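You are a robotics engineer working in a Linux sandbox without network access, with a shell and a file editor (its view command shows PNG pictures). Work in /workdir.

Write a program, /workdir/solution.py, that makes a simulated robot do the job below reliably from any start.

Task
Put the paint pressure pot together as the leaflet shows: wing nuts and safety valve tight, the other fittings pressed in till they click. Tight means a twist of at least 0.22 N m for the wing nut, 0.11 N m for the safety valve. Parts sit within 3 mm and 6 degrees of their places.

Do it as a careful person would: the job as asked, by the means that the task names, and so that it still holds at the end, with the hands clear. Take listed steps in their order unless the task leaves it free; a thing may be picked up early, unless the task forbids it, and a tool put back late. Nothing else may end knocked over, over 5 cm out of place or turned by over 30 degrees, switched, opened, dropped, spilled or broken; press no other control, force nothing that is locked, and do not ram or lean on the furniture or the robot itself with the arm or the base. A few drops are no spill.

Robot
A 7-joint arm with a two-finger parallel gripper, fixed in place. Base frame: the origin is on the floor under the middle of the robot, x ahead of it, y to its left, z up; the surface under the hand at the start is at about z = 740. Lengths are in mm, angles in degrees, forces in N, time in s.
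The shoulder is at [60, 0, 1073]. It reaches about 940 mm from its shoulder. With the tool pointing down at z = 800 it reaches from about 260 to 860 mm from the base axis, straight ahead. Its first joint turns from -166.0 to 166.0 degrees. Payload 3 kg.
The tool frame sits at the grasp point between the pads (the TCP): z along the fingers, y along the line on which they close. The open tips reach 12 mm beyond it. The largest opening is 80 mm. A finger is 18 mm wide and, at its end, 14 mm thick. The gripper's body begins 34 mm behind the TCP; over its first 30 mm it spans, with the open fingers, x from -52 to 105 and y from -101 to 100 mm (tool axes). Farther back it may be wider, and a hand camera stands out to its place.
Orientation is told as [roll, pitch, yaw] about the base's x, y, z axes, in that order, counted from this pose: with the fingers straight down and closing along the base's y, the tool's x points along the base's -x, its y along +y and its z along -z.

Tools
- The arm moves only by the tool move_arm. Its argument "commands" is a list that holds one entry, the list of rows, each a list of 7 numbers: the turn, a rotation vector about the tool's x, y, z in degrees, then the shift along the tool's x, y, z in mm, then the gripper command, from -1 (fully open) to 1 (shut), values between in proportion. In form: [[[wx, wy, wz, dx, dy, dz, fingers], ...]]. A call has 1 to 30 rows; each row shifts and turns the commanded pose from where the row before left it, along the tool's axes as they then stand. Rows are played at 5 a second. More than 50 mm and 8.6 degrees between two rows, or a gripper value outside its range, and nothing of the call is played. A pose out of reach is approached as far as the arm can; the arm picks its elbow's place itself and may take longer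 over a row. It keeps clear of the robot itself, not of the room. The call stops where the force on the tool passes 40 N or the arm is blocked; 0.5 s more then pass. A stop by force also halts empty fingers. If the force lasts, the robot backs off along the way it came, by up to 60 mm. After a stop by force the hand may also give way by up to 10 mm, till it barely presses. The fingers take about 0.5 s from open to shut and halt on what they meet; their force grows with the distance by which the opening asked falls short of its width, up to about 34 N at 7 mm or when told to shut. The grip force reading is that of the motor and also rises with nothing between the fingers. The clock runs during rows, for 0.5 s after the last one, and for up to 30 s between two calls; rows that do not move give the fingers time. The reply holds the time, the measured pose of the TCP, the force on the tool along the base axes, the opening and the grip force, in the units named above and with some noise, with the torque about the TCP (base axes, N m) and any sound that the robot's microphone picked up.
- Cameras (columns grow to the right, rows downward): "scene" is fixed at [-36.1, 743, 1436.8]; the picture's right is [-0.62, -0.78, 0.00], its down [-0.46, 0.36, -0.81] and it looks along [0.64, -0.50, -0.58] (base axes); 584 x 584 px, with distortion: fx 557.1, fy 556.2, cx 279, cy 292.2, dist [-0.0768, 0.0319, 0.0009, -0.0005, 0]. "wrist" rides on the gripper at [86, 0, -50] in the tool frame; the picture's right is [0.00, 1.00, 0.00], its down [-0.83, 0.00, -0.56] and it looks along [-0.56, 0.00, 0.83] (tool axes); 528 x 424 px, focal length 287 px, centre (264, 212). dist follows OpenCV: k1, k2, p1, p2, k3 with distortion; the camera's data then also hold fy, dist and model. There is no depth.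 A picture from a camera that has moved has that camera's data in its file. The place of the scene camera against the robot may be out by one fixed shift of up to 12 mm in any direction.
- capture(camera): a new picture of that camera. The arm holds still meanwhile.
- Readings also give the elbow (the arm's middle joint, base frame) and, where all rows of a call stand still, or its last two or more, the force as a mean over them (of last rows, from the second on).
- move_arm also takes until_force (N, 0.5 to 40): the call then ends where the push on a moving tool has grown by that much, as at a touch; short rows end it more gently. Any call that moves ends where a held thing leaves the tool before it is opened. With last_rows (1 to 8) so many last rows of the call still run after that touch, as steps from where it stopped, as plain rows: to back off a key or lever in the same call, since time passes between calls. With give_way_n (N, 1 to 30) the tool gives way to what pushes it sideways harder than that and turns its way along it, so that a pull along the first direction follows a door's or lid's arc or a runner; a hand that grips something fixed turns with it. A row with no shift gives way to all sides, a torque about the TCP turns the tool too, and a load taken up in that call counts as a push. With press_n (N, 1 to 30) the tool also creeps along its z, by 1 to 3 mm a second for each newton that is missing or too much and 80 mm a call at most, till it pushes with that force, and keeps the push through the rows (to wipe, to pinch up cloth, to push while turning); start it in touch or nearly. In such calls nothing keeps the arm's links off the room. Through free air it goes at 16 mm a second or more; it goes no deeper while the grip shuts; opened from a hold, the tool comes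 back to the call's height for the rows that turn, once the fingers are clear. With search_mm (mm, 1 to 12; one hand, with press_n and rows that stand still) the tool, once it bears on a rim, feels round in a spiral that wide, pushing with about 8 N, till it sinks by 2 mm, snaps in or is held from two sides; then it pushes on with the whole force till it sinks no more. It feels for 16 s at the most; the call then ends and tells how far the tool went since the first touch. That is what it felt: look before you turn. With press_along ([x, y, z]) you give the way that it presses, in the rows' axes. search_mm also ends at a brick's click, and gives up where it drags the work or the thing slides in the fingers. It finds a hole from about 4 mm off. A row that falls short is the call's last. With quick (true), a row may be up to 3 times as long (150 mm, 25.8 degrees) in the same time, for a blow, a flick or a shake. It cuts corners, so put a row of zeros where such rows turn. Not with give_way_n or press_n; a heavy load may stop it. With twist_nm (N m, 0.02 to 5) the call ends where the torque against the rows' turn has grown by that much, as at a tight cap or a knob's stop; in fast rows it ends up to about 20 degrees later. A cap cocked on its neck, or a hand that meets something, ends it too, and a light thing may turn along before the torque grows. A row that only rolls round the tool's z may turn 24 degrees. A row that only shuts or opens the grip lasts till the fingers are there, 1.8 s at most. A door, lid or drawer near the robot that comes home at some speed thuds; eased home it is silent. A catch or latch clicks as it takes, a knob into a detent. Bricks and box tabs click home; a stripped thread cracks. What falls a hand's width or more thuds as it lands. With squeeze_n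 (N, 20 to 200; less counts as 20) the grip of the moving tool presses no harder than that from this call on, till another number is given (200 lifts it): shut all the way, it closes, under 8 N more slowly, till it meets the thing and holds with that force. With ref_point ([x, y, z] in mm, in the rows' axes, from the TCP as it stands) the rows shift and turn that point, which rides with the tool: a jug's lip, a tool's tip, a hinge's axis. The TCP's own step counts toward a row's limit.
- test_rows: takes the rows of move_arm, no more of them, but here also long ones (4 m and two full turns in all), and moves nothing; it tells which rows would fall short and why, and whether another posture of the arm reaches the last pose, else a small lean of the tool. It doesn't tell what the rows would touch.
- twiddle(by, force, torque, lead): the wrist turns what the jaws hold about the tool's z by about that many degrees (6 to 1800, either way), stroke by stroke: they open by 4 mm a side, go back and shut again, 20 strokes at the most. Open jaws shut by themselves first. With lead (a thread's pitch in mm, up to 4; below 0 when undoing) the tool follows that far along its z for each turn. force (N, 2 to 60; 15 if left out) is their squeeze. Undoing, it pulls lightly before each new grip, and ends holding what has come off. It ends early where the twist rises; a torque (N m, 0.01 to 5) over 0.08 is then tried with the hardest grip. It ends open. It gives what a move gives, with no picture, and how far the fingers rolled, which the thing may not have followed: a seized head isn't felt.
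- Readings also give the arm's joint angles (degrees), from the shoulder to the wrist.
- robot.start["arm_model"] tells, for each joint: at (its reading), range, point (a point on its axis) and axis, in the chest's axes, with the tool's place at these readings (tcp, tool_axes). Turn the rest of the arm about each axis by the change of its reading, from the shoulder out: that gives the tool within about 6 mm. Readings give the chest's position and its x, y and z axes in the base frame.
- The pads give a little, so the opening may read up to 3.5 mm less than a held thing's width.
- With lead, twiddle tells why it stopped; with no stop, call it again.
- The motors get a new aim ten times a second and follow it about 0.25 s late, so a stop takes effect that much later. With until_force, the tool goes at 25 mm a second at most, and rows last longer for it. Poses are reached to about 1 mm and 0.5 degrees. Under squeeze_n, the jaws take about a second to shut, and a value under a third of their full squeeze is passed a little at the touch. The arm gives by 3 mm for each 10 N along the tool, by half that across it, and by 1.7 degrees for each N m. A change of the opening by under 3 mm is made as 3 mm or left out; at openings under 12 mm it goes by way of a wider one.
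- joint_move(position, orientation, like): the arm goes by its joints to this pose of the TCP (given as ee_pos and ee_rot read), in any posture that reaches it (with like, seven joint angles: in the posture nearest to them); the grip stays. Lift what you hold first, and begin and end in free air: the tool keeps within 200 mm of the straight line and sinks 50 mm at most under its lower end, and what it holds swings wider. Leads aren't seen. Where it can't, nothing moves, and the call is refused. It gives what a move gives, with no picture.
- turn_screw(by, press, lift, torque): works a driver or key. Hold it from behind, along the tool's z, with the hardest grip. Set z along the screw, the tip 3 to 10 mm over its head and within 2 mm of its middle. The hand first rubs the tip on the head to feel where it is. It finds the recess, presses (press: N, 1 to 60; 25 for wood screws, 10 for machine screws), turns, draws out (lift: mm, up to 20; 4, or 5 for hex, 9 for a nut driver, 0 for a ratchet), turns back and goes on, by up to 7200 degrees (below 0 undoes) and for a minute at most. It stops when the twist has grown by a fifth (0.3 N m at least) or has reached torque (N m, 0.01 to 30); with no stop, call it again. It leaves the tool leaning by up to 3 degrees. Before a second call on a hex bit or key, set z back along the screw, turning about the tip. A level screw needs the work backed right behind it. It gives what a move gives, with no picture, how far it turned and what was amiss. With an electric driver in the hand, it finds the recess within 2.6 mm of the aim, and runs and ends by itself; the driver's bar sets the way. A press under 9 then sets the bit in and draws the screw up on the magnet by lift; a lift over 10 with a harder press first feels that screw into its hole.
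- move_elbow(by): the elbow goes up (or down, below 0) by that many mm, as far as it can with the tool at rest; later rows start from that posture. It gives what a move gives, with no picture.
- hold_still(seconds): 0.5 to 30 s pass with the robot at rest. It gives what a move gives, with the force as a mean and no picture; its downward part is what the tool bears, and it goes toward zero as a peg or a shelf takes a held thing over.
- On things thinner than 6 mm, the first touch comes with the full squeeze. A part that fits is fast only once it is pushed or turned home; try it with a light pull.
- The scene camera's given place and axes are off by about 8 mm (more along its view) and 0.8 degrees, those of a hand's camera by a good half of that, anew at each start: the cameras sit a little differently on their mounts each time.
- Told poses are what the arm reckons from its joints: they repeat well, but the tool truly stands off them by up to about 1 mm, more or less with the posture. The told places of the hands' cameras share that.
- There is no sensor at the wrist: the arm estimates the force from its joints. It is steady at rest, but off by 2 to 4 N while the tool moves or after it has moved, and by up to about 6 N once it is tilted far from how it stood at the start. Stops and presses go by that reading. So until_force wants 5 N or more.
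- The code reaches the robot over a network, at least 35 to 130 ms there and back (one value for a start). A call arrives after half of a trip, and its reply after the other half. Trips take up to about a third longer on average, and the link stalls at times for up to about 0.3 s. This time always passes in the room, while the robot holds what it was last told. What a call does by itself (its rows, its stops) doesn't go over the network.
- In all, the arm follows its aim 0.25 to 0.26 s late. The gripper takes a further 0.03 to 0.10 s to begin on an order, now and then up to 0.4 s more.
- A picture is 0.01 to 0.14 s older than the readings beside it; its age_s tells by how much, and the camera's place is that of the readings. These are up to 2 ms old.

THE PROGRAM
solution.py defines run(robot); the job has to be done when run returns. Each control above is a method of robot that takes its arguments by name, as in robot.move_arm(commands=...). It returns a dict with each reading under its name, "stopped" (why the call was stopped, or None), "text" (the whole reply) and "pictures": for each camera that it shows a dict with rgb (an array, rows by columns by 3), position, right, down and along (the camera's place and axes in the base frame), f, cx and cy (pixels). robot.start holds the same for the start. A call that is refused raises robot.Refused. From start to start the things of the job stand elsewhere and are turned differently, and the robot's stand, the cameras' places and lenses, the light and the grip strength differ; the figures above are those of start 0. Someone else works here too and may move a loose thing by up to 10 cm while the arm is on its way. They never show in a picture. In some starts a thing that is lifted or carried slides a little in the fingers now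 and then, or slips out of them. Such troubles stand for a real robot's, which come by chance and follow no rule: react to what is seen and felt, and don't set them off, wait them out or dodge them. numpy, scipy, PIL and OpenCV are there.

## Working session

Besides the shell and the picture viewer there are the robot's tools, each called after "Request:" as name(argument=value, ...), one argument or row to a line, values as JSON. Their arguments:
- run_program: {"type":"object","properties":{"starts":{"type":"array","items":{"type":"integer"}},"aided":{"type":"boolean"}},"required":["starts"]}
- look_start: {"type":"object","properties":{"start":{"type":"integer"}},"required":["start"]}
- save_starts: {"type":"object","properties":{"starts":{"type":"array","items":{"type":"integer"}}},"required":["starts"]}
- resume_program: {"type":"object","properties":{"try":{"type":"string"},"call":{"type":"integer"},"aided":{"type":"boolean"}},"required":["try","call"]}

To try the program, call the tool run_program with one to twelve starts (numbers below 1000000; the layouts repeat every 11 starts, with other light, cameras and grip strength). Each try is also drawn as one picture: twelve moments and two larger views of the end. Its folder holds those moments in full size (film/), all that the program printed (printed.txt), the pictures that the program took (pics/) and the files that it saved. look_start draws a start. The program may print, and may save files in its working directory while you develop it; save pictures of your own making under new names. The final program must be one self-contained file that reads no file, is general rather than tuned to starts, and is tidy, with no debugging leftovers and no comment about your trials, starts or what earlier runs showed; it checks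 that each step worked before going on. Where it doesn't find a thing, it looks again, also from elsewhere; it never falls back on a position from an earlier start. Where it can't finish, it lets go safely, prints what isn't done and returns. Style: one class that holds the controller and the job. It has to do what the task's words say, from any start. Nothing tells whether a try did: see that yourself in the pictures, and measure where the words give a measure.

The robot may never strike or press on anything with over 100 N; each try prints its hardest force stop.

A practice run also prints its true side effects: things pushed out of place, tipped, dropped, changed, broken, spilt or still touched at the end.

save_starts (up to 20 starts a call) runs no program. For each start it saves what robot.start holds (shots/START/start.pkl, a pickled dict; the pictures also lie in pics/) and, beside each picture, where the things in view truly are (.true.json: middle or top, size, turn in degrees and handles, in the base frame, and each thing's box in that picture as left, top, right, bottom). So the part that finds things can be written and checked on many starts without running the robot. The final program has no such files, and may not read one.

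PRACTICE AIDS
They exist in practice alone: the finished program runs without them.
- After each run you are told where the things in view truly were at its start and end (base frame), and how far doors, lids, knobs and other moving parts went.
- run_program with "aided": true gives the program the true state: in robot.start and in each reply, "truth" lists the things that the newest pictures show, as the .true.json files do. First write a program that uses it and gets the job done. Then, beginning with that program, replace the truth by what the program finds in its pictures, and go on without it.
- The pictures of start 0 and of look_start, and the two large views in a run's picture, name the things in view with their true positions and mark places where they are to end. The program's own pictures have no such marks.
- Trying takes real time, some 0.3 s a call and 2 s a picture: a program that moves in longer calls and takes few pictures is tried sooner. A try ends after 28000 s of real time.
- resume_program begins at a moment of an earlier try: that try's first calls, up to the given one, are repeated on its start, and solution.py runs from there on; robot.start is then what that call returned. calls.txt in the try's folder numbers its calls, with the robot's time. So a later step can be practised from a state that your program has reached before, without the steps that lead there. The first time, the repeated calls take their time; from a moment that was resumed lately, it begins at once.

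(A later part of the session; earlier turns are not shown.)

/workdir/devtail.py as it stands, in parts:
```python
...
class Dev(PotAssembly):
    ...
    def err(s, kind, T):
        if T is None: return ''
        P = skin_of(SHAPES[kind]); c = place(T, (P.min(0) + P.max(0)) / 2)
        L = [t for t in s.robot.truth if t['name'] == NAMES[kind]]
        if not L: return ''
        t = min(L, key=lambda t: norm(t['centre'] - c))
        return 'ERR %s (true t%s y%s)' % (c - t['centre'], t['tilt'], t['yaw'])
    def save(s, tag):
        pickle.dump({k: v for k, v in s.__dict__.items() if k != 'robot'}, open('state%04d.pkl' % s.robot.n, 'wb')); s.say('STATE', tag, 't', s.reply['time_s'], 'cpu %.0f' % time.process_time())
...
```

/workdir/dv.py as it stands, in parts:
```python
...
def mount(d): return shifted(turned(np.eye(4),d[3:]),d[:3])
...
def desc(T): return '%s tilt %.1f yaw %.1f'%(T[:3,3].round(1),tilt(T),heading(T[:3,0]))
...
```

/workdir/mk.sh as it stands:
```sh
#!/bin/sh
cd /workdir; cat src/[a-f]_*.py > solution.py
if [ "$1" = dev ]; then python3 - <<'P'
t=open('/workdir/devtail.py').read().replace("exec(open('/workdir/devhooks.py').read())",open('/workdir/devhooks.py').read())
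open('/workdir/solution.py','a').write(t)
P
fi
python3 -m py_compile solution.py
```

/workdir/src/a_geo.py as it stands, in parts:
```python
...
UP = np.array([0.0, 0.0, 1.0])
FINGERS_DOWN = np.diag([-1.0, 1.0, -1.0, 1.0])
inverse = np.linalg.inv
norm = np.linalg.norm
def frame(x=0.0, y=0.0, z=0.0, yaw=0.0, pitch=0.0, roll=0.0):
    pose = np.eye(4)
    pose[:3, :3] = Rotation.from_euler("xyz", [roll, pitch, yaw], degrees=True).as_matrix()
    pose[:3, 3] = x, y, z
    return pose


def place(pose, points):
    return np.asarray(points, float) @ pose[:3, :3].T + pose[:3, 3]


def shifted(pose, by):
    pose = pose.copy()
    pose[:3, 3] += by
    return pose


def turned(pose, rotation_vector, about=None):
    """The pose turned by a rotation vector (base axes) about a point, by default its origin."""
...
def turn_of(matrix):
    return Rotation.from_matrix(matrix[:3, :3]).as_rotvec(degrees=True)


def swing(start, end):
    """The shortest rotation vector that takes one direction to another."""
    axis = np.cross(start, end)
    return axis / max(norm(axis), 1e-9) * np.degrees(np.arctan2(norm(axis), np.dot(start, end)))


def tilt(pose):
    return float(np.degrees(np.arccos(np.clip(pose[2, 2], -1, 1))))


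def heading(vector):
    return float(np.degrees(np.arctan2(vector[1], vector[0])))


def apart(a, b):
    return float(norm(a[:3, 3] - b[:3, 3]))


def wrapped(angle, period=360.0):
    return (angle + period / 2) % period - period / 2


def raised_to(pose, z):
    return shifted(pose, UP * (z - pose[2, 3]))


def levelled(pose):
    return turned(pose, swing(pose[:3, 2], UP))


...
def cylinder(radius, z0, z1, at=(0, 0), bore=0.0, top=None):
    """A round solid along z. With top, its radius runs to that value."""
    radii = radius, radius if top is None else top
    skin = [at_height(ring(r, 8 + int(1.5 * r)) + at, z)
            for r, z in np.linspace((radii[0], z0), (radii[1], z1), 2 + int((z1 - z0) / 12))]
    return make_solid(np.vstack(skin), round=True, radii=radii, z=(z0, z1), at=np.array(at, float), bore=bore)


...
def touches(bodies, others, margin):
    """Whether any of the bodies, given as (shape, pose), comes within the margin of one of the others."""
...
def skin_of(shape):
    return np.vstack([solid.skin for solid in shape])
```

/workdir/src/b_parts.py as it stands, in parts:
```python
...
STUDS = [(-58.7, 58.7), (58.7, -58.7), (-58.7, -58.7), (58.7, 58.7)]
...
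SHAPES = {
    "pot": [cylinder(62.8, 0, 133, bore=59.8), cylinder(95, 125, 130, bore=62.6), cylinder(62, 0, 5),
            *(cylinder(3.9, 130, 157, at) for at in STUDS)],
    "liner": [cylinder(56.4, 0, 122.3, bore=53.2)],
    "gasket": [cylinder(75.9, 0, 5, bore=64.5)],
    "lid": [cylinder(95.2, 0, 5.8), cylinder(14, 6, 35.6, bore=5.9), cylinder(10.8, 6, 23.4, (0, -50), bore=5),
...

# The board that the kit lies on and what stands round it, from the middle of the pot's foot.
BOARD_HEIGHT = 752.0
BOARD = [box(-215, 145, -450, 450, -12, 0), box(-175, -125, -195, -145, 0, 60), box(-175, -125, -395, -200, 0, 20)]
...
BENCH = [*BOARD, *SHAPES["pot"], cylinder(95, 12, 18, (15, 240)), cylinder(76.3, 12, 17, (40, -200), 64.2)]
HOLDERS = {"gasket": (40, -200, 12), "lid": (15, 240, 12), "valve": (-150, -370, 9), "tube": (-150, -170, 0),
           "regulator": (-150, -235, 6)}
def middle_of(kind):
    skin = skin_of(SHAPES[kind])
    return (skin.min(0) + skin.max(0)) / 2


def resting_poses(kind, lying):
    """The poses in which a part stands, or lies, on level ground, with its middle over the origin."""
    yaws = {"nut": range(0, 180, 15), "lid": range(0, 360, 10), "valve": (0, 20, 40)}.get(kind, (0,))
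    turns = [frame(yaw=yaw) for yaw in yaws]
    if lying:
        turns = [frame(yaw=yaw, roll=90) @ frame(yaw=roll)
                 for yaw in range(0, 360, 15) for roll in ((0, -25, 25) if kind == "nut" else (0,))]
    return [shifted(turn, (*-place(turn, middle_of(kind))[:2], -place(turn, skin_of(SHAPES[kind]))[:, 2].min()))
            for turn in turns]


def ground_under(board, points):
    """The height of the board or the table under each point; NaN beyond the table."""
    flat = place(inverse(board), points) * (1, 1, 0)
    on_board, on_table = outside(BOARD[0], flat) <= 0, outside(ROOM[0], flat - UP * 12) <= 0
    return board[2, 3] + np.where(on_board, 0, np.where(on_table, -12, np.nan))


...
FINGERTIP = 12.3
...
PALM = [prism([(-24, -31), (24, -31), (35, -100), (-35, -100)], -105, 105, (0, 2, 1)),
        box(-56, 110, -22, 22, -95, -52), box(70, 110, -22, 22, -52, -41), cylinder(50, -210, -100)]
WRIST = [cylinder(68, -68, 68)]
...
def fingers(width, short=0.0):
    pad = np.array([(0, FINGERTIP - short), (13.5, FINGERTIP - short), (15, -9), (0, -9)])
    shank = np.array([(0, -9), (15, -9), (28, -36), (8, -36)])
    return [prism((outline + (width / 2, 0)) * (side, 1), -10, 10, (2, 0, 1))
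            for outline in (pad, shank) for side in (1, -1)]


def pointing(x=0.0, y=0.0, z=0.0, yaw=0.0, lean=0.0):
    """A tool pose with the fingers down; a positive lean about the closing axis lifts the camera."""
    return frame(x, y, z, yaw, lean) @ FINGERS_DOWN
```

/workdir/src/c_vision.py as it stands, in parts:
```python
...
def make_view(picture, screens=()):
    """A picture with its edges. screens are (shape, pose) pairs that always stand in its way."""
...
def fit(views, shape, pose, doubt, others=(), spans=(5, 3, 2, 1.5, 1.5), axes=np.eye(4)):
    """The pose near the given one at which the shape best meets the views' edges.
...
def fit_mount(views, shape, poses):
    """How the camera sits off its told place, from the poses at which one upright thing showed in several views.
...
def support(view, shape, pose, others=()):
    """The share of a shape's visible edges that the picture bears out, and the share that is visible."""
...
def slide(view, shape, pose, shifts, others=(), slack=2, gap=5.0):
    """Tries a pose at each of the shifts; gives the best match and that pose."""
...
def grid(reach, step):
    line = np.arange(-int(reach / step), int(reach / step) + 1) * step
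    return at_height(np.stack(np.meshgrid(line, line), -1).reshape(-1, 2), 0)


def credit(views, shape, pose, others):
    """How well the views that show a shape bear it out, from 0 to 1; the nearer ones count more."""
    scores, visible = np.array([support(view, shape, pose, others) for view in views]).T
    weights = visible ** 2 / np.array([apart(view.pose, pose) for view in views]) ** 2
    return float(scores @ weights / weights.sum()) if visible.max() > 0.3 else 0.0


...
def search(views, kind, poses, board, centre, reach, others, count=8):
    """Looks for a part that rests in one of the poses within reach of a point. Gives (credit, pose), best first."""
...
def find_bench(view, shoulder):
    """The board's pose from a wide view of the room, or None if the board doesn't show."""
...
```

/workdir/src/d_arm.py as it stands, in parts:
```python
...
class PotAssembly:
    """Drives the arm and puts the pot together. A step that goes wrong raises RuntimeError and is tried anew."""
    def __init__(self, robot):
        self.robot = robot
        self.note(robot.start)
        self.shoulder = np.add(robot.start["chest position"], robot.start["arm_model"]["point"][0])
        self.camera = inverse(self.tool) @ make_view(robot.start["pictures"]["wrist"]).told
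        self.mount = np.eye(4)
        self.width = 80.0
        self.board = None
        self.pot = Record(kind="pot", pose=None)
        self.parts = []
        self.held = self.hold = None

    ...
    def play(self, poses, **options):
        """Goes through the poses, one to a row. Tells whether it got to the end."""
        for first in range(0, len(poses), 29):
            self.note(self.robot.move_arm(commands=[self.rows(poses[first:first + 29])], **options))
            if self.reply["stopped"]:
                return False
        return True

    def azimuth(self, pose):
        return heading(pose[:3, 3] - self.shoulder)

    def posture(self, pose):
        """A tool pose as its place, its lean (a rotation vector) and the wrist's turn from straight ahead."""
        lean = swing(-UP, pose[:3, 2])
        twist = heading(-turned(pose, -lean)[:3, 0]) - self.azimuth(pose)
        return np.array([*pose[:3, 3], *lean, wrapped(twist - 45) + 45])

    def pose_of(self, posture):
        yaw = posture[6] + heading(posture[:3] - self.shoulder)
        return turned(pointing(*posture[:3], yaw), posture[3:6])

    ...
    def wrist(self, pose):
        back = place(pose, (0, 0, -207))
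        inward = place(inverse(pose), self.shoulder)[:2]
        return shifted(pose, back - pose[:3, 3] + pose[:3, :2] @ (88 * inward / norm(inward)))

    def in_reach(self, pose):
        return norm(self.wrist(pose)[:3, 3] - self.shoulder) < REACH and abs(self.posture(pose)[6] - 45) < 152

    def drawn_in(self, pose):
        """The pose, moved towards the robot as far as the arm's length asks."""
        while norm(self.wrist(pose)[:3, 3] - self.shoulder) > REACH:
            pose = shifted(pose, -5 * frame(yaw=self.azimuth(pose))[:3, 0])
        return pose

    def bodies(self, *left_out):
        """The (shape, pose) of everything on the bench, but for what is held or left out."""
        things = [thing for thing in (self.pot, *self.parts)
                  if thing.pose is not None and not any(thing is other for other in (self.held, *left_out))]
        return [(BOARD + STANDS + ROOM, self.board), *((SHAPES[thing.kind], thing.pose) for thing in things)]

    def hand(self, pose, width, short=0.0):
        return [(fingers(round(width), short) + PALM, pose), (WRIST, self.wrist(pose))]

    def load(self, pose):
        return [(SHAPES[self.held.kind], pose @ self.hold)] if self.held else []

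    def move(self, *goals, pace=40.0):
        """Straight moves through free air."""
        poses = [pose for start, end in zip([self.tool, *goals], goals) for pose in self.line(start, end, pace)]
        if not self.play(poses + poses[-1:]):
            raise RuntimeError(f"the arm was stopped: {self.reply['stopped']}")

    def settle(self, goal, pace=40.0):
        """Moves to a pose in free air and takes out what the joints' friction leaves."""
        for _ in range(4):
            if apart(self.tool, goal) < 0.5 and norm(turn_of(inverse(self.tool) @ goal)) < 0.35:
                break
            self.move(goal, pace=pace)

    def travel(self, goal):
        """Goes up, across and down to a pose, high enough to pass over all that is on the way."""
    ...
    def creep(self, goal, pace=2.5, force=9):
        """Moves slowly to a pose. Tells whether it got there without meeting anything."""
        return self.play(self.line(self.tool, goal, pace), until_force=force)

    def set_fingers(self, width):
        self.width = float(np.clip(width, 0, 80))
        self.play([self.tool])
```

```bash
cd /workdir; python3 - <<'E'
s=open('src/b_parts.py').read()
s=s.replace('''    turns = [frame(yaw=yaw) for yaw in yaws]
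''','''    turns = [frame(yaw=yaw) for yaw in yaws]
    if kind == "knob":
        turns += [frame(yaw=yaw, roll=25) for yaw in range(0, 360, 60)]
''')
s=s.replace('''# The board that the kit''','''
def handling(width, grip, seat, on="lid", wall=0.0, entry=12.0, stop=0.0):
    """How a part is taken and where it goes.

    The jaws close to width, at the height grip over its base, and on its wall if that radius is given. Its seat is
    told from the base of the part that it goes on. It first meets that part entry above its seat, and is let go
    stop above it.
    """
    return Record(width=width, grip=grip, seat=seat, on=on, wall=wall, entry=entry, stop=stop)


LEAFLET = [("liner", handling(3, 121, (0, 0, 5), "pot", wall=54.8, entry=128, stop=20)),
           ("gasket", handling(11, 13, (0, 0, 130), "pot", wall=70.2, entry=3, stop=2.6)),
           ("lid", handling(28, 26, (0, 0, 135), "pot", entry=22)),
           *(("nut", handling(16.5, 16, (*stud, 141), "pot", entry=16, stop=8)) for stud in STUDS),
           ("valve", handling(22.5, 25.4, (-50, 0, 8), entry=10.5, stop=5)),
           ("tube", handling(21.5, 151, (0, 45.8, -116.5), entry=134)),
           ("gauge", handling(41, 36, (0, -50, 11))),
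           ("regulator", handling(35.5, 35, (0, 0, 22.5), entry=13)),
           ("knob", handling(31, 18, (0, 0, 50.5), "regulator"))]
PUSH_FITS = ("tube", "gauge", "regulator", "knob")

# The board that the kit''')
s=s.replace('''HOLDERS = {''','''ELBOW_ROOM = [cylinder(38, 4, 45), cylinder(112, 45, 150)]
HOLDERS = {''')
open('src/b_parts.py','w').write(s)

s=open('src/d_arm.py').read()
s=s.replace('''        self.parts = []
''','''        self.parts = [Record(kind=kind, pose=None, placed=False, **vars(how)) for kind, how in LEAFLET]
''')
s=s.replace('''        return [(fingers(round(width), short) + PALM, pose), (WRIST, self.wrist(pose))]
''','''        wrist = self.wrist(pose)
        to_elbow = self.shoulder + 300 * UP - wrist[:3, 3]
        forearm = shifted(wrist, 110 * to_elbow / norm(to_elbow))
        return [(fingers(round(width), short) + PALM, pose), (WRIST, wrist), (WRIST, forearm)]

    def has_room(self, pose, width, margin, *left_out):
        """Whether the hand fits there with that margin all round; only the fingertips may come nearer."""
        return not touches(self.hand(pose, width, margin), self.bodies(*left_out), margin)
''')
s=s.replace('''            if self.reply["stopped"]:
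''','''            if self.held and self.opening < 0.4 * self.held.width:
                lost, self.held = self.held, None
                lost.pose = raised_to(self.tool @ self.hold, BOARD_HEIGHT)
                raise RuntimeError(f"the {lost.kind} slipped out of the fingers")
            if self.reply["stopped"]:
''')
open('src/d_arm.py','w').write(s)
E
cat > src/e_see.py <<'E'

    # ------------------------------------------------------------ seeing

    def look(self):
        view = make_view(self.robot.capture(camera="wrist")["pictures"]["wrist"])
        view.tool = view.told @ inverse(self.camera)
        view.pose = view.told @ self.mount
        view.screens = [(fingers(round(self.opening) - 1), view.tool), (PALM[:1], view.tool)]
        return view

    def overhead(self, point, height, twist=0.0):
        return self.drawn_in(self.pose_of(np.array([*point[:2], height, 0, 0, 0, twist])))

    def find_board(self):
        self.board = find_bench(make_view(self.robot.start["pictures"]["scene"]), self.shoulder)
        self.pot.pose = self.board
        self.move(self.overhead(self.board[:3, 3], self.tool[2, 3]), self.overhead(self.board[:3, 3], 1090))
        view = self.look()
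        board = slide(view, BENCH, self.board, grid(80, 5), slack=3)[1]
        board = fit([view], BENCH, board, (9, 9, 9, 1, 1, 3), spans=(10, 8, 5, 3, 2))
        self.pot.pose = self.board = levelled(raised_to(board, BOARD_HEIGHT))

    def calibrate(self):
        """Looks at the pot with the wrist turned all round, which shows how the camera sits on the hand."""
        shape, views, poses = SHAPES["pot"], [], []
        for aside, height, twist in ((0, 1030, -90), (-110, 1010, 0), (110, 1010, 0), (0, 1030, 90), (0, 1030, 180),
                                     (0, 960, 180), (0, 960, 0)):
            self.move(self.overhead(place(self.board, (0, aside, 0)), height, twist))
            views.append(self.look())
            pose = slide(views[-1], shape, self.pot.pose, grid(36, 2), slack=3)[1]
            poses.append(fit(views[-1:], shape, pose, (9, 9, 9, 1, 1, 3), spans=(10, 8, 5, 3, 2, 2)))
        self.mount, self.pot.pose = fit_mount(views, shape, poses)
        self.board = self.pot.pose
        if credit(views, shape, self.pot.pose, ()) < 0.35:
            raise RuntimeError("the pot doesn't show clearly")

    def hunt(self, part, views, centre, reach, fallen=False):
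        """The likeliest poses of a part in the views, standing or, if it may have fallen, lying."""
        found = []
        for lying in (False, True) if fallen or part.kind == "nut" else (False,):
            found += search(views, part.kind, resting_poses(part.kind, lying), self.board, centre, reach,
                            self.bodies(part), 4 + int(reach / (30 if lying else 100)))
        return sorted(found, key=lambda pair: -pair[0])

    def refit(self, part, views, pose, doubt):
        others = self.bodies(part)
        pose = fit(views, SHAPES[part.kind], pose, doubt, others)
        return credit(views, SHAPES[part.kind], pose, others), pose

    def survey(self, x=-170, yaw=0, fallen=False):
        """Passes along the board and finds all the loose parts anew."""
        views = []
        for y in (-390, -130, 130, 390):
            self.travel(self.drawn_in(raised_to(self.board @ pointing(x, y, 0, yaw), 1000 if x < -120 else 1030)))
            views.append(self.look())
        loose = [part for part in self.parts if not part.placed and part is not self.held]
        for part in loose:
            part.pose = None
        self.board = fit(views, BOARD, self.board, (2, 2, 0.01, 0.01, 0.01, 1), self.bodies()[1:])
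        for part in loose:
            if part.kind in HOLDERS:
                score, pose = self.refit(part, views, self.board @ frame(*HOLDERS[part.kind]), (3, 3, 1, 1, 1, 3))
                part.pose = pose if score > 0.38 else None
        found = {}
        for part in sorted(loose, key=lambda part: part.kind == "nut"):
            if part.pose is None:
                if part.kind not in found:
                    found[part.kind] = self.hunt(part, views, self.board[:3, 3], 600, fallen)
                taken = [(SHAPES[other.kind], other.pose) for other in loose if other.pose is not None]
                part.pose = next((pose for score, pose in found[part.kind]
                                  if score > 0.4 and not touches([(SHAPES[part.kind], pose)], taken, 0)), None)

    def locate(self, part):
        """Looks at a part from where the hand is; if it has gone, looks round for it. Tells whether it was there."""
        views, before = [self.look()], part.pose
        centre = place(before, middle_of(part.kind))
        found = [self.refit(part, views, before, (3, 3, 1, 2, 2, 5))]
        if part.kind not in HOLDERS:
            found += self.hunt(part, views, centre, 20)
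        score, part.pose = max(found, key=lambda pair: pair[0])
        if score > 0.42:
            return True
        for twist in (0, 120):
            self.travel(self.overhead(centre, 960, twist))
            score, part.pose = max([(0, before), *self.hunt(part, [self.look()], centre, 170, fallen=True)],
                                   key=lambda pair: pair[0])
            if score > 0.48:
                return False
        part.pose = None
        return False

    def look_at_hold(self, view):
        """Measures how the held part sits in the fingers."""
        shape, others = SHAPES[self.held.kind], self.bodies()
        doubt = (2, 1, 1, 3, 3, 3) if self.held.wall else (2, 0.3, 1, 0.5, 2, 2)
        pose = fit([view], shape, view.tool @ self.hold, doubt, others, axes=view.tool)
        self.hold = inverse(view.tool) @ pose
        return credit([view], shape, pose, others)

    def look_at_pot(self, view):
        """Follows the pot, with all that is on it, if it has shifted."""
        top = self.part("lid") if self.part("lid").placed else self.pot
        others = self.bodies(top) + self.load(view.tool)
        pose = fit([view], SHAPES[top.kind], top.pose, (1, 1, 0.01, 0.01, 0.01, 1), others)
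        score, visible = support(view, SHAPES[top.kind], pose, others)
        if score > 0.4 and visible > 0.4:
            shift = pose @ inverse(top.pose)
            for thing in (self.pot, *(part for part in self.parts if part.placed)):
                thing.pose = shift @ thing.pose

    def part(self, kind):
        return self.pot if kind == "pot" else next(part for part in self.parts if part.kind == kind)
E
cat > src/f_job.py <<'E'

    # ------------------------------------------------------------ taking parts

    def seat_of(self, part):
        return self.part(part.on).pose @ frame(*part.seat)

    def plan_seat(self, part, hold):
        """The tool's pose at which a part, held like that, is let go on its seat; None if there is none."""
        seat = shifted(self.seat_of(part), UP * part.stop)
        tools = [seat @ frame(yaw=yaw) @ inverse(hold) for yaw in range(0, 360, 360 if part.kind == "lid" else 10)]
        tools = [tool for tool in tools
                 if self.in_reach(tool) and self.in_reach(shifted(tool, UP * (part.entry - part.stop + 12)))]
        tools.sort(key=lambda tool: abs(self.posture(tool)[6] - 45))
        return next((tool for margin in (7, 4, 2, 0.5) for tool in tools
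                     if self.has_room(shifted(tool, UP), part.width + 8, margin, part)), None)

    def upright_grips(self, part):
        """Ways to take a standing part, as (cost, tool pose, opening)."""
        pose = levelled(part.pose) if tilt(part.pose) < 6 else part.pose
        for yaw, lean, side in product(range(0, 360, 180 if part.kind == "nut" else 15), range(-24, 25, 4), (1, -1)):
            if side > 0 or part.wall:
                yield (2 * abs(lean), pose @ frame(yaw=yaw) @ pointing(0, side * part.wall, part.grip, 0, lean),
                       part.width + (14 if part.kind == "lid" else 20))

    def lying_grips(self, part):
        """Ways to take a lying nut. The best is by the tips of its wings, with these towards the camera."""
        for along, turn, rise, lean in product((17, 14, 9, 4), (0, 10, -10, 20, -20, *range(40, 321, 20)),
                                               (0, 3), (0, 15, -15, 30, -30)):
            point = place(part.pose, (0, 0, along))
            tool = pointing(*point, heading(-part.pose[:3, 2]) + turn, lean)
            ground = np.nanmax([*ground_under(self.board, place(part.pose, [(0, 0, 3)])), point[2] - 11])
            tool = raised_to(tool, ground + rise + 0.5 + FINGERTIP * np.cos(np.radians(lean))
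                             + 10 * np.sin(np.radians(abs(lean))))
            direct = along > 12 and abs(turn) <= 20 and lean <= 0
            yield abs(wrapped(turn, 180)) * 0.4 + abs(lean) * 0.3 + 17 - along + 3 * rise + 50 * (not direct), tool, 54

    def plan_grip(self, part):
        standing, options = tilt(part.pose) < 45, []
        twist = self.posture(self.tool)[6]
        for cost, tool, width in self.upright_grips(part) if standing else self.lying_grips(part):
            if self.in_reach(tool):
                cost += 0.02 * abs(self.posture(tool)[6] - twist) + 0.02 * abs(self.posture(tool)[6] - 45)
                options += [(cost + extra, tool, width, margin) for extra, margin in ((0, 6), (6, 3), (14, 1.5))]
        for _, tool, width, margin in sorted(options, key=lambda option: option[0]):
            ways = ((tool, width), (tool, min(width, part.width)), (tool @ frame(z=-25), width))
            if (all(self.has_room(pose, gap, margin, part) for pose, gap in ways)
                    and (not standing or self.plan_seat(part, inverse(tool) @ part.pose) is not None)):
                return tool, width
        raise RuntimeError(f"the hand can't get at the {part.kind}")

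    def approach(self, part):
        """Brings the hand over a part until a last look finds it where it was thought to be."""
        for attempt in range(8):
            if part.pose is None:
                self.survey(*((-170, 0), (-60, 90))[attempt % 2], fallen=True)
                continue
            tool, self.width = self.plan_grip(part)
            self.travel(self.drawn_in(shifted(tool, UP * (100 if SHAPES[part.kind][0].size > 50 else 60))))
            if self.locate(part):
                closer, self.width = self.plan_grip(part)
                if apart(tool, closer) < 12 and norm(turn_of(inverse(tool) @ closer)) < 35:
                    return closer
        raise RuntimeError(f"the {part.kind} can't be found")

    def pick(self, part):
        tool = self.approach(part)
        self.move(tool @ frame(z=-40))
        self.settle(tool @ frame(z=-18), pace=15)
        if not self.creep(tool):
            raise RuntimeError(f"the fingers met something beside the {part.kind}")
        self.set_fingers(0)
        standing = tilt(part.pose) < 45
        if abs(self.opening - part.width) > 3 and standing or self.opening < 1.5:
            raise RuntimeError(f"the fingers closed to {self.opening} mm on the {part.kind}")
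        self.held, self.hold = part, inverse(self.tool) @ part.pose
        if standing:
            self.hold = turned(self.hold, swing(self.hold[:3, 2], self.hold[:3, 2] * (1, 0, 1)), (0, 0, 0))
            self.hold[1, 3] = np.sign(self.hold[1, 3]) * part.wall
        self.move(shifted(self.tool, UP * 20), pace=10)

    def free_spot(self, tools):
        """A clear place on the board for the hand to go through these poses, given as from the origin."""
        spots = [self.board @ frame(x, y) for x in range(-180, 121, 15) for y in range(-420, 421, 15)]
        spots.sort(key=lambda spot: apart(spot, self.tool) + 2 * apart(spot, self.board @ frame(-110, 240)))
        for spot in spots:
            if not touches([(ELBOW_ROOM, spot)], self.bodies(), 2):
                for twist in (105, 75, 135, 45, 0, -60):
                    turned_spot = frame(*spot[:3, 3], self.azimuth(spot) + twist)
                    poses = [turned_spot @ tool for tool in tools]
                    if (self.in_reach(turned_spot @ pointing(z=80))
                            and all(self.in_reach(pose) and self.has_room(pose, 60, 3) for pose in poses)):
                        return turned_spot
        raise RuntimeError("there is no free place on the board")

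    def let_go(self, width):
        part, self.held = self.held, None
        part.pose = self.tool @ self.hold
        self.set_fingers(width)

    def put_down(self):
        """Sets the held part down on a free place, as it hangs, and turned so that it is easy to take again."""
        part = self.held
        hanging = self.tool @ self.hold
        turn = frame(yaw=-heading(-hanging[:3, 2] if tilt(hanging) > 45 else -self.tool[:3, 0]))
        tool = turn @ shifted(self.tool, -self.tool[:3, 3])
        tool = shifted(tool, -UP * min(place(tool @ self.hold, skin_of(SHAPES[part.kind]))[:, 2].min(), -FINGERTIP))
        tool = self.free_spot([shifted(tool, 3 * UP)]) @ tool
        self.travel(shifted(tool, UP * 15))
        self.creep(shifted(tool, -UP * 3), pace=1.5, force=6)
        self.let_go(self.opening + 16)
        self.move(shifted(self.tool, UP * 40))

    def stand_up(self, nut):
        """Leans the hand over and drags the nut's foot on the board, so that it swivels upright between the pads."""
        lean = 50 + tilt(frame(pitch=-90) @ FINGERS_DOWN @ self.hold) * 0
        pivot = place(self.hold, (0, 0, 15)) * (1, 0, 1)
        arc = [pointing(17.2 * (np.sin(angle) + 0.49), 0, 17.2 * np.cos(angle) - 0.8, 0, lean)
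               for angle in np.radians([10, 0, -15, -30, -36])]
        arc = [shifted(pose, -2 * pose[:3, 3] * (1, 0, 0)) @ frame(*-pivot) for pose in arc]
        spot = self.free_spot([arc[0], shifted(arc[-1], 2 * UP)])
        arc = [spot @ pose for pose in arc]
        self.travel(shifted(spot @ pointing(), arc[0][:3, 3] - spot[:3, 3] + UP * 60))
        self.move(shifted(arc[0], UP * 40))
        self.settle(shifted(arc[0], UP * 8), pace=15)
        self.creep(shifted(arc[0], -UP * 5), pace=1.2, force=5)
        self.play([shifted(pose, self.tool[:3, 3] - arc[0][:3, 3])
                   for start, end in zip(arc, arc[1:]) for pose in self.line(start, end, 1.5)])
        self.let_go(60)
        nut.pose = spot @ frame(yaw=90)
        self.move(shifted(self.tool, UP * 50), self.overhead(spot[:3, 3], spot[2, 3] + 80, self.posture(self.tool)[6]))

    def fetch(self, part):
        """Takes a part up so that it hangs upright in the hand."""
        for _ in range(6):
            self.pick(part)
            if tilt(part.pose) < 45:
                return
            if self.opening > 36 and self.hold[0, 2] > 0.8 and place(self.hold, (0, 0, 12))[0] < 0:
                self.stand_up(part)
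            else:
                self.put_down()
        raise RuntimeError(f"the {part.kind} won't stand up")

    # ------------------------------------------------------------ fitting them

    def aimed(self, part, height):
        """The tool's pose, near its present one, that holds the part in line with its seat, that far above it."""
        seat, now = self.seat_of(part) @ frame(z=height), self.tool @ self.hold
        if part.kind == "lid":
            return seat @ inverse(self.hold)
        return shifted(turned(self.tool, swing(now[:3, 2], seat[:3, 2]), now[:3, 3]), seat[:3, 3] - now[:3, 3])

    def above_seat(self, part):
        return place(inverse(self.seat_of(part)), (self.tool @ self.hold)[:3, 3])[2]

    def bring(self, part):
        """Carries the held part to just over its seat and lines it up there by sight."""
        self.look_at_hold(self.look())
        tool = self.plan_seat(part, self.hold)
        if tool is None:
            self.put_down()
            raise RuntimeError(f"the {part.kind} can't be fitted as it is held")
        self.travel(shifted(tool, UP * (part.entry - part.stop + 12)))
        view = self.look()
        self.look_at_hold(view)
        self.look_at_pot(view)
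        self.settle(self.aimed(part, part.entry + 4), pace=5)

    def lower(self, part):
        """Lowers the held part till it is home, feeling for the hole if it comes to rest on the rim."""
        for radius in (3, 5, None):
            if self.above_seat(part) > part.entry:
                self.creep(self.aimed(part, part.stop if part.entry < 50 else part.entry - 12), pace=2, force=7)
            if part.stop + 8 < self.above_seat(part) < part.entry - 5:
                self.creep(shifted(self.tool, UP * (part.stop + 6 - self.above_seat(part))), pace=5)
                self.creep(shifted(self.tool, UP * (part.stop - self.above_seat(part))), pace=2)
            if self.above_seat(part) < part.stop + 3.5:
                return
            if radius is None or part.wall:
                raise RuntimeError(f"the {part.kind} doesn't go in")
            self.play([self.tool] * 3, press_n=5, search_mm=radius)

    def press_home(self, part):
        """Presses a push fit in till it clicks."""
        for force in (21, 28):
            self.play([self.tool] * 10, press_n=force)
            clicked = "heard" in self.reply
            self.play([shifted(self.tool, UP * 0.5 * force)] * 2)
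            if clicked:
                return
        raise RuntimeError(f"the {part.kind} didn't click")

    def insert(self, part):
        self.bring(part)
        self.lower(part)
        if part.kind in PUSH_FITS:
            self.press_home(part)
        self.let_go(self.opening + 8)
        part.placed = True
        part.pose = shifted(part.pose, self.seat_of(part)[:3, 3] - part.pose[:3, 3])

    def tighten(self, part, slowly=False):
        """Screws a nut or the valve down, stroke by stroke, till the twist stops the wrist twice in the same place.

        The valve is gripped. The jaws only fork a nut's hub and push its wings, which allows the hand to lean.
        """
        nut = part.kind == "nut"
        period, lag, closed, opened, sink = (180, 35, 20, 52, 0) if nut else (60, 0, 0, 34, 1.3)
        centre = place(self.seat_of(part), (0, 0, 20.5 if nut else 27))
        outward = frame(yaw=heading(centre - self.shoulder))
        lean = next(lean for lean in (-angle * outward[:3, 1] for angle in range(30))
                    if self.in_reach(self.pose_of(np.array([*centre, *lean, 45]))))

        def pose_at(twist):
            return self.pose_of(np.array([*centre, *lean, twist]))

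        def stroke(first, last, pace, depth=0.0):
            shares = np.linspace(0, 1, 2 + int(abs(last - first) / pace))
            return [pose_at(first + share * (last - first)) @ frame(z=share * depth) for share in shares]

        face = heading(part.pose[:3, 0]) - heading(centre - self.shoulder) if nut else self.posture(self.tool)[6]
        stopped_at = None
        self.width = opened
        if apart(self.tool, pose_at(0)) > 15:
            self.travel(shifted(pose_at(wrapped(face - 60, period) + 60), UP * 30))
            face = self.posture(self.tool)[6]
        self.set_fingers(opened)
        self.settle(pose_at(self.posture(self.tool)[6]), pace=8)
        for count in range(26):
            twist = self.posture(self.tool)[6]
            first = face if slowly and face > -25 else face + period * ((185 - face) // period)
            self.play(stroke(twist, first, 23))
            self.set_fingers(closed)
            pace = 4 if slowly else 10 if count > (8 if nut else 2) else 22
            free = self.play(stroke(first, max(-95, first - 28 * pace), pace, sink), twist_nm=0.5)
            twist = self.posture(self.tool)[6]
            self.set_fingers(opened)
            if not free and slowly and first - twist < lag + 25:
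                part.pose = frame(*self.seat_of(part)[:3, 3], twist + lag + heading(centre - self.shoulder))
                return
            face, slowly = twist + lag, not free
        raise RuntimeError(f"the {part.kind} doesn't get tight")

    def inspect(self, part):
        """Lifts the hand off a fitted part and sees whether it sits on its seat."""
        self.move(self.drawn_in(shifted(self.tool, UP * 55)), pace=20)
        view = self.look()
        self.look_at_pot(view) if part.kind != "lid" else None
        score, pose = self.refit(part, [view], part.pose, (2, 2, 2, 1, 1, 10 if part.kind != "lid" else 1))
        return score, pose

    def assemble(self, part):
        if not part.placed:
            if self.held is not part:
                self.fetch(part)
            self.insert(part)
        if part.kind in ("nut", "valve"):
            self.tighten(part)
        self.inspect(part)

    def run(self):
        self.find_board()
        self.calibrate()
        self.survey()
        for part in self.parts:
            self.assemble(part)


def run(robot):
    PotAssembly(robot).run()
E
cat > devhooks.py <<'E'
import builtins
LOG = open('log.txt', 'w')
def say(s, *a, loud=False):
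    line = ' '.join(str(x) for x in ('[%d]' % s.robot.n, *a))
    print(line, file=LOG, flush=True); print('#', line, file=s.robot.log, flush=True)
    if loud: print(line, flush=True)
Dev.say = say
def trace(name, after):
    base = getattr(PotAssembly, name)
    def f(s, *a, **k):
        try: r = base(s, *a, **k)
        except RuntimeError as e:
            if not getattr(e, 'told', 0): s.say('TROUBLE in', name, e, loud=True); e.told = 1
            raise
        s.say(name, *after(s, r, *a)); return r
    setattr(Dev, name, f)
def rel(s, part, T): return (inverse(s.seat_of(part)) @ T)
trace('calibrate', lambda s, r: (desc(s.pot.pose), s.err('pot', s.pot.pose), 'mount', s.mount[:3, 3], turn_of(s.mount).round(2).tolist()))
trace('survey', lambda s, r, *a: ['%s %s;' % (p.kind, None if p.pose is None else (place(inverse(s.board), p.pose[:3, 3]).round().tolist(), round(tilt(p.pose)))) for p in s.parts if not p.placed])
trace('refit', lambda s, r, p, *a: (p.kind, '%.2f' % r[0], desc(r[1])))
trace('hunt', lambda s, r, p, *a: (p.kind, np.round([x[0] for x in r[:6]], 2).tolist()))
trace('locate', lambda s, r, p: (p.kind, r, desc(p.pose), s.err(p.kind, p.pose)))
trace('plan_grip', lambda s, r, p: (p.kind, s.posture(r[0]), r[1]))
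trace('pick', lambda s, r, p: (p.kind, 'op', s.opening, 'hold', s.hold[:3, 3], s.hold[:3, 2].round(2).tolist()))
trace('look_at_hold', lambda s, r, v: ('%.2f' % r, s.hold[:3, 3], swing(-UP, s.hold[:3, 2]), s.err(s.held.kind, v.tool @ s.hold)))
trace('look_at_pot', lambda s, r, v: (desc(s.pot.pose), s.err('pot', s.pot.pose)))
trace('stand_up', lambda s, r, p: (desc(p.pose),))
trace('put_down', lambda s, r: ())
trace('bring', lambda s, r, p: (desc(rel(s, p, s.tool @ s.hold)),))
trace('lower', lambda s, r, p: (desc(rel(s, p, s.tool @ s.hold)), s.reply['ft_force']))
trace('press_home', lambda s, r, p: (desc(rel(s, p, s.tool @ s.hold)), s.reply['ft_force']))
trace('tighten', lambda s, r, p, *a: (p.kind, desc(p.pose)))
trace('inspect', lambda s, r, p: (p.kind, desc(rel(s, p, r[1])), s.err(p.kind, r[1])))
def dev_run(s):
    if s.board is None:
        s.find_board(); s.calibrate(); s.survey(); s.done = 0; s.save('survey')
    for p in s.parts[s.done:STOP]:
        s.assemble(p); s.done += 1; s.save(p.kind)
Dev.dev_run = dev_run
STOP = 4
E
./mk.sh dev
```

```text
(no output)
```

Request:
run_program(
  starts=[0],
  aided=true,
)

```text
start 0: the program ran to its end; ended at 366 s after 191 calls; force stops 0; side effects: none; picture: runs/020_start0/film.png
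truly, at the start (base frame, mm): pot liner middle [776.0, -227.0, 813.0], turned 46.0 degrees; lid gasket middle [746.0, -55.0, 766.0], turned -90.0 degrees; pot lid middle [721.0, 385.0, 782.0], turned -90.0 degrees; wing nut middle [496.0, 532.0, 760.0], turned -108.0 degrees; wing nut middle [507.0, 453.0, 760.0], turned -92.0 degrees; wing nut middle [572.0, 449.0, 760.0], turned 73.0 degrees; wing nut middle [483.0, 608.0, 748.0], turned 17.0 degrees; pickup tube middle [556.0, -25.0, 837.0], turned -90.0 degrees; air regulator middle [556.0, -90.0, 789.0], turned -90.0 degrees; regulator knob middle [635.0, -45.0, 763.0], turned 84.0 degrees; pressure gauge middle [493.0, -212.0, 773.0], turned -177.0 degrees; safety valve middle [556.0, -225.0, 785.0], turned -90.0 degrees; pressure pot middle [706.0, 145.0, 831.0], turned -90.0 degrees
truly, at the end (base frame, mm): pot lid middle [703.0, 146.0, 906.0], turned -90.0 degrees; wing nut middle [496.0, 535.0, 760.0], turned -108.0 degrees; wing nut middle [507.0, 450.0, 760.0], turned -92.0 degrees; wing nut middle [573.0, 451.0, 760.0], turned 73.0 degrees; wing nut middle [645.0, 203.0, 904.0], turned -95.0 degrees; pickup tube middle [556.0, -25.0, 837.0], turned -90.0 degrees; air regulator middle [556.0, -90.0, 789.0], turned -90.0 degrees; regulator knob middle [635.0, -45.0, 763.0], turned 84.0 degrees; pressure gauge middle [493.0, -212.0, 773.0], turned -177.0 degrees; safety valve middle [556.0, -225.0, 785.0], turned -90.0 degrees; pressure pot middle [704.0, 145.0, 831.0], turned -90.0 degrees; paint pot board middle [671.0, 145.0, 776.0], turned -90.0 degrees
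```

```bash
cd /workdir; ls; ls runs | tail -5; ls runs/020_start0 | head -40; cat runs/020_start0/log.txt | head -150
```

```text
__pycache__
cal0.pkl
devhooks.py
devtail.py
dv.py
kin.py
lib0.py
m1.py
m2.py
m3.py
m4.py
meas.py
mk.sh
mont.py
ortho.py
pics
runs
shapefit.py
shots
solution.py
src
start0
t1.py
t2.py
t3.py
t4.py
t5.py
t6.py
t7.py
t8.py
truth.py
019_start4
019_start5
019_start7
019_start9
020_start0
calls.txt
film
film.png
log.txt
moves.txt
pics
printed.txt
solution.py
state0024.pkl
state0046.pkl
state0067.pkl
state0085.pkl
state0191.pkl
v0002.pkl
v0004.pkl
v0006.pkl
v0008.pkl
v0010.pkl
v0012.pkl
v0014.pkl
v0016.pkl
v0018.pkl
v0020.pkl
v0022.pkl
v0024.pkl
v0026.pkl
v0028.pkl
v0034.pkl
v0036.pkl
v0046.pkl
v0048.pkl
v0057.pkl
v0059.pkl
v0067.pkl
v0069.pkl
v0075.pkl
v0077.pkl
v0085.pkl
v0087.pkl
v0103.pkl
[16] calibrate [704.4 145.4 752. ] t0.0 y-0.0 ERR [-1.6  0.4 -0.5] (true t0 y-90.0) mount [ 4.4 -2.  -4.1] [0.14, 0.27, -0.16]
[24] refit gasket 0.84 [744.1 -54.9 763.4] t0.1 y-0.0
[24] refit lid 0.85 [719.5 385.3 763.5] t0.1 y0.0
[24] refit valve 0.65 [ 554.  -224.8  760.9] t0.4 y-0.7
[24] refit tube 0.64 [554.2 -24.8 751.8] t0.1 y-0.0
[24] refit regulator 0.71 [554.6 -89.8 757.6] t0.3 y-0.0
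[24] hunt liner [0.88, 0.88, 0.21, 0.14, 0.14, 0.14]
[24] hunt gauge [0.86, 0.86, 0.35, 0.27, 0.25, 0.23]
[24] hunt knob [0.92, 0.92, 0.64, 0.58, 0.56, 0.56]
[24] hunt nut [0.75, 0.72, 0.71, 0.7, 0.64, 0.62]
[24] survey liner ([69.0, -372.0, -1.0], 0); gasket ([40.0, -200.0, 11.0], 0); lid ([15.0, 240.0, 11.0], 0); nut ([-227.0, 474.0, -5.0], 90); nut ([-200.0, 384.0, 10.0], 91); nut ([-188.0, 308.0, 9.0], 91); nut ([-144.0, 307.0, 8.0], 89); valve ([-150.0, -370.0, 9.0], 0); tube ([-150.0, -170.0, -0.0], 0); gauge ([-213.0, -357.0, 0.0], 0); regulator ([-150.0, -235.0, 6.0], 0); knob ([-71.0, -190.0, -0.0], 2);
[24] STATE survey t 45.7 cpu 46
[24] plan_grip liner [ 773.7 -281.5  872.3   -0.     0.     0.    21.5] 23
[26] refit liner 0.84 [ 774.5 -226.9  751.9] t0.1 y-0.0
[26] hunt liner [0.84, 0.84, 0.25, 0.14]
[26] locate liner True [ 774.5 -226.8  751.9] t0.0 y0.0 ERR [-1.4  0.2  0. ] (true t0 y46.0)
[26] plan_grip liner [ 747.1 -179.4  872.9   -0.     0.     0.    44.6] 23
[26] plan_grip liner [ 747.1 -179.4  872.9   -0.     0.     0.    44.6] 23
[28] refit liner 0.83 [ 774.1 -226.6  751.6] t0.0 y0.0
[28] hunt liner [0.8, 0.46, 0.2, 0.19]
[28] locate liner True [ 774.1 -226.6  751.6] t0.0 y0.0 ERR [-1.8  0.4 -0.2] (true t0 y46.0)
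[28] plan_grip liner [ 746.7 -179.1  872.6   -0.    -0.     0.    44.6] 23
[33] pick liner op 2.0 hold [ -0.3 -54.8 121.9] [0.0, -0.0, -1.0]
[34] look_at_hold 0.56 [  2.6 -54.7 120.8] [ 0.   0.3 -0. ] ERR [-0.7  0.5  1. ] (true t0 y42.0)
[36] look_at_hold 0.54 [  2.8 -54.4 121.8] [-0.1  0.6  0. ] ERR [-0.8  0.8 -0.2] (true t1 y83.0)
[36] look_at_pot [704.4 145.3 752. ] t0.0 y-0.1 ERR [-1.6  0.3 -0.5] (true t0 y-90.0)
[40] bring [  0.2   1.  131.7] t0.1 y40.4
[43] lower [ 0.1 -1.4 20.4] t0.3 y40.4 [-0.7, -0.1, -1.2]
[46] look_at_pot [704.6 145.4 752. ] t0.0 y-0.0 ERR [-1.4  0.4 -0.5] (true t0 y-90.0)
[46] refit liner 0.90 [702.9 146.1 756.7] t0.1 y40.3
[46] inspect liner [-1.7  0.7 -0.3] t0.1 y40.3 ERR [-2.   0.  -0.1] (true t0 y83.0)
[46] STATE liner t 111.9 cpu 49
[46] plan_grip gasket [ 793.8 -104.5  776.4    0.     0.    -0.    53.1] 31
[48] refit gasket 0.88 [744.8 -54.7 763.8] t0.1 y-0.0
[48] locate gasket True [744.8 -54.7 763.8] t0.1 y-0.0 ERR [-1.2  0.3  0.3] (true t0 y-90.0)
[48] plan_grip gasket [ 794.4 -104.3  776.8    0.    -0.     0.    53.1] 31
[56] pick gasket op 10.8 hold [-0.5 70.2 13.2] [-0.01, 0.0, -1.0]
[57] look_at_hold 0.59 [-0.5 69.5 14. ] [-0.5  0.4  0. ] ERR [ 0.3  1.7 -0.3] (true t0 y-89.0)
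[59] look_at_hold 0.84 [ 2.  69.9 13. ] [-0.   0.5  0. ] ERR [-0.8  0.1 -0.1] (true t1 y-109.0)
[59] look_at_pot [704.6 145.4 752. ] t0.0 y-0.0 ERR [-1.4  0.4 -0.5] (true t0 y-90.0)
[63] bring [-0.8  0.   7.5] t0.5 y-20.0
[64] lower [ 0.3 -0.4  2.8] t0.2 y-20.0 [-0.3, -1.3, -1.6]
[67] look_at_pot [704.9 145.4 752. ] t0.0 y0.1 ERR [-1.1  0.4 -0.5] (true t0 y-90.0)
[67] refit gasket 0.88 [705.3 145.9 881.7] t0.1 y-19.9
[67] inspect gasket [ 0.4  0.6 -0.3] t0.1 y-20.0 ERR [-0.7 -0.1  0.2] (true t0 y-109.0)
[67] STATE gasket t 137.8 cpu 50
[67] plan_grip lid [719.5 385.3 789.5   0.   -0.    0.   29.7] 42
[69] refit lid 0.80 [719.6 385.4 763.9] t0.1 y0.0
[69] locate lid True [719.6 385.4 763.9] t0.1 y0.0 ERR [-1.4  0.4 -0.3] (true t0 y-90.0)
[69] plan_grip lid [719.6 385.4 789.9  -0.    0.    0.   29.7] 42
[74] pick lid op 27.4 hold [-0.4  0.  26. ] [0.0, -0.0, -1.0]
[75] look_at_hold 0.60 [ 0.6 -0.  26. ] [ 0.1 -0.1  0. ] ERR [-1.7  0.2 -0.3] (true t0 y-90.0)
[77] look_at_hold 0.58 [ 0.5 -0.1 26. ] [ 0. -0.  0.] ERR [-0.8  0.3 -0.2] (true t0 y-90.0)
[77] look_at_pot [704.9 145.4 752. ] t0.0 y0.1 ERR [-1.1  0.4 -0.5] (true t0 y-90.0)
[81] bring [-0.5 -0.2 25.1] t0.3 y0.1
[82] lower [-0.2 -0.2  0.8] t0.2 y0.1 [0.7, -1.5, -5.8]
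[85] refit lid 0.72 [703.7 146.5 886.8] t0.1 y0.1
[85] inspect lid [-1.2  1.1 -0.2] t0.1 y0.0 ERR [-1.2  0.5 -0.4] (true t0 y-90.0)
[85] STATE lid t 162.7 cpu 51
[85] plan_grip nut [481.9 605.6 752.8   0.   -0.    0.   72.1] 54
[87] refit nut 0.66 [477.6 619.2 747.9] t89.9 y17.1
[87] hunt nut [0.65, 0.65, 0.28, 0.26, 0.21, 0.21]
[87] locate nut True [477.6 619.2 747.9] t89.9 y17.1 ERR [-2.1  0.6 -0.1] (true t90 y17.0)
[87] plan_grip nut [481.7 605.8 752.8   0.   -0.    0.   51.9] 54
[93] pick nut op 40.5 hold [-14.5  -0.    4.5] [1.0, -0.0, 0.0]
[101] stand_up [584.4 370.2 752. ] t0.0 y-129.8
[101] plan_grip nut [584.4 370.2 768.    0.   -0.    0.   15. ] 36.5
[103] refit nut 0.12 [584.7 372.1 752.1] t0.1 y-132.2
[103] hunt nut [0.69, 0.69, 0.34, 0.28, 0.28, 0.27]
[103] locate nut True [574.8 376.5 752.7] t0.4 y48.8 ERR [-2.2 -0.4  0.8] (true t0 y48.0)
[103] plan_grip nut [574.8 376.5 768.7  -0.   -0.    0.   12.7] 36.5
[111] pick nut op 16.1 hold [ 0.1 -0.  15.7] [-0.01, -0.0, -1.0]
[112] look_at_hold 0.59 [-0.1  0.  16.3] [ 0.   0.2 -0. ] ERR [-1.1 -0.2  0.4] (true t0 y49.0)
[114] look_at_hold 0.61 [-0.1 -0.1 16.3] [ 0.1  0.4 -0. ] ERR [-1.5 -0.3  0. ] (true t1 y60.0)
[114] look_at_pot [704.  146.1 752. ] t0.0 y-0.3 ERR [-2.   1.1 -0.5] (true t0 y-90.0)
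[118] bring [ 0.   0.4 19.8] t0.3 y60.2
[120] lower [ 0.7 -2.6  7.1] t0.0 y60.1 [0.7, -0.5, 0.0]
[189] tighten nut [645.6 205.  893. ] t0.0 y154.8
[191] look_at_pot [701.9 146.  752. ] t0.0 y0.2 ERR [-2.1  1.  -0.5] (true t0 y-90.0)
[191] refit nut 0.28 [643.6 203.1 892.4] t0.1 y161.8
[191] inspect nut [ 0.6 -1.4 -0.6] t0.1 y161.7 ERR [-1.3  0.1 -0.5] (true t1 y-95.0)
[191] STATE nut t 365.9 cpu 56
```

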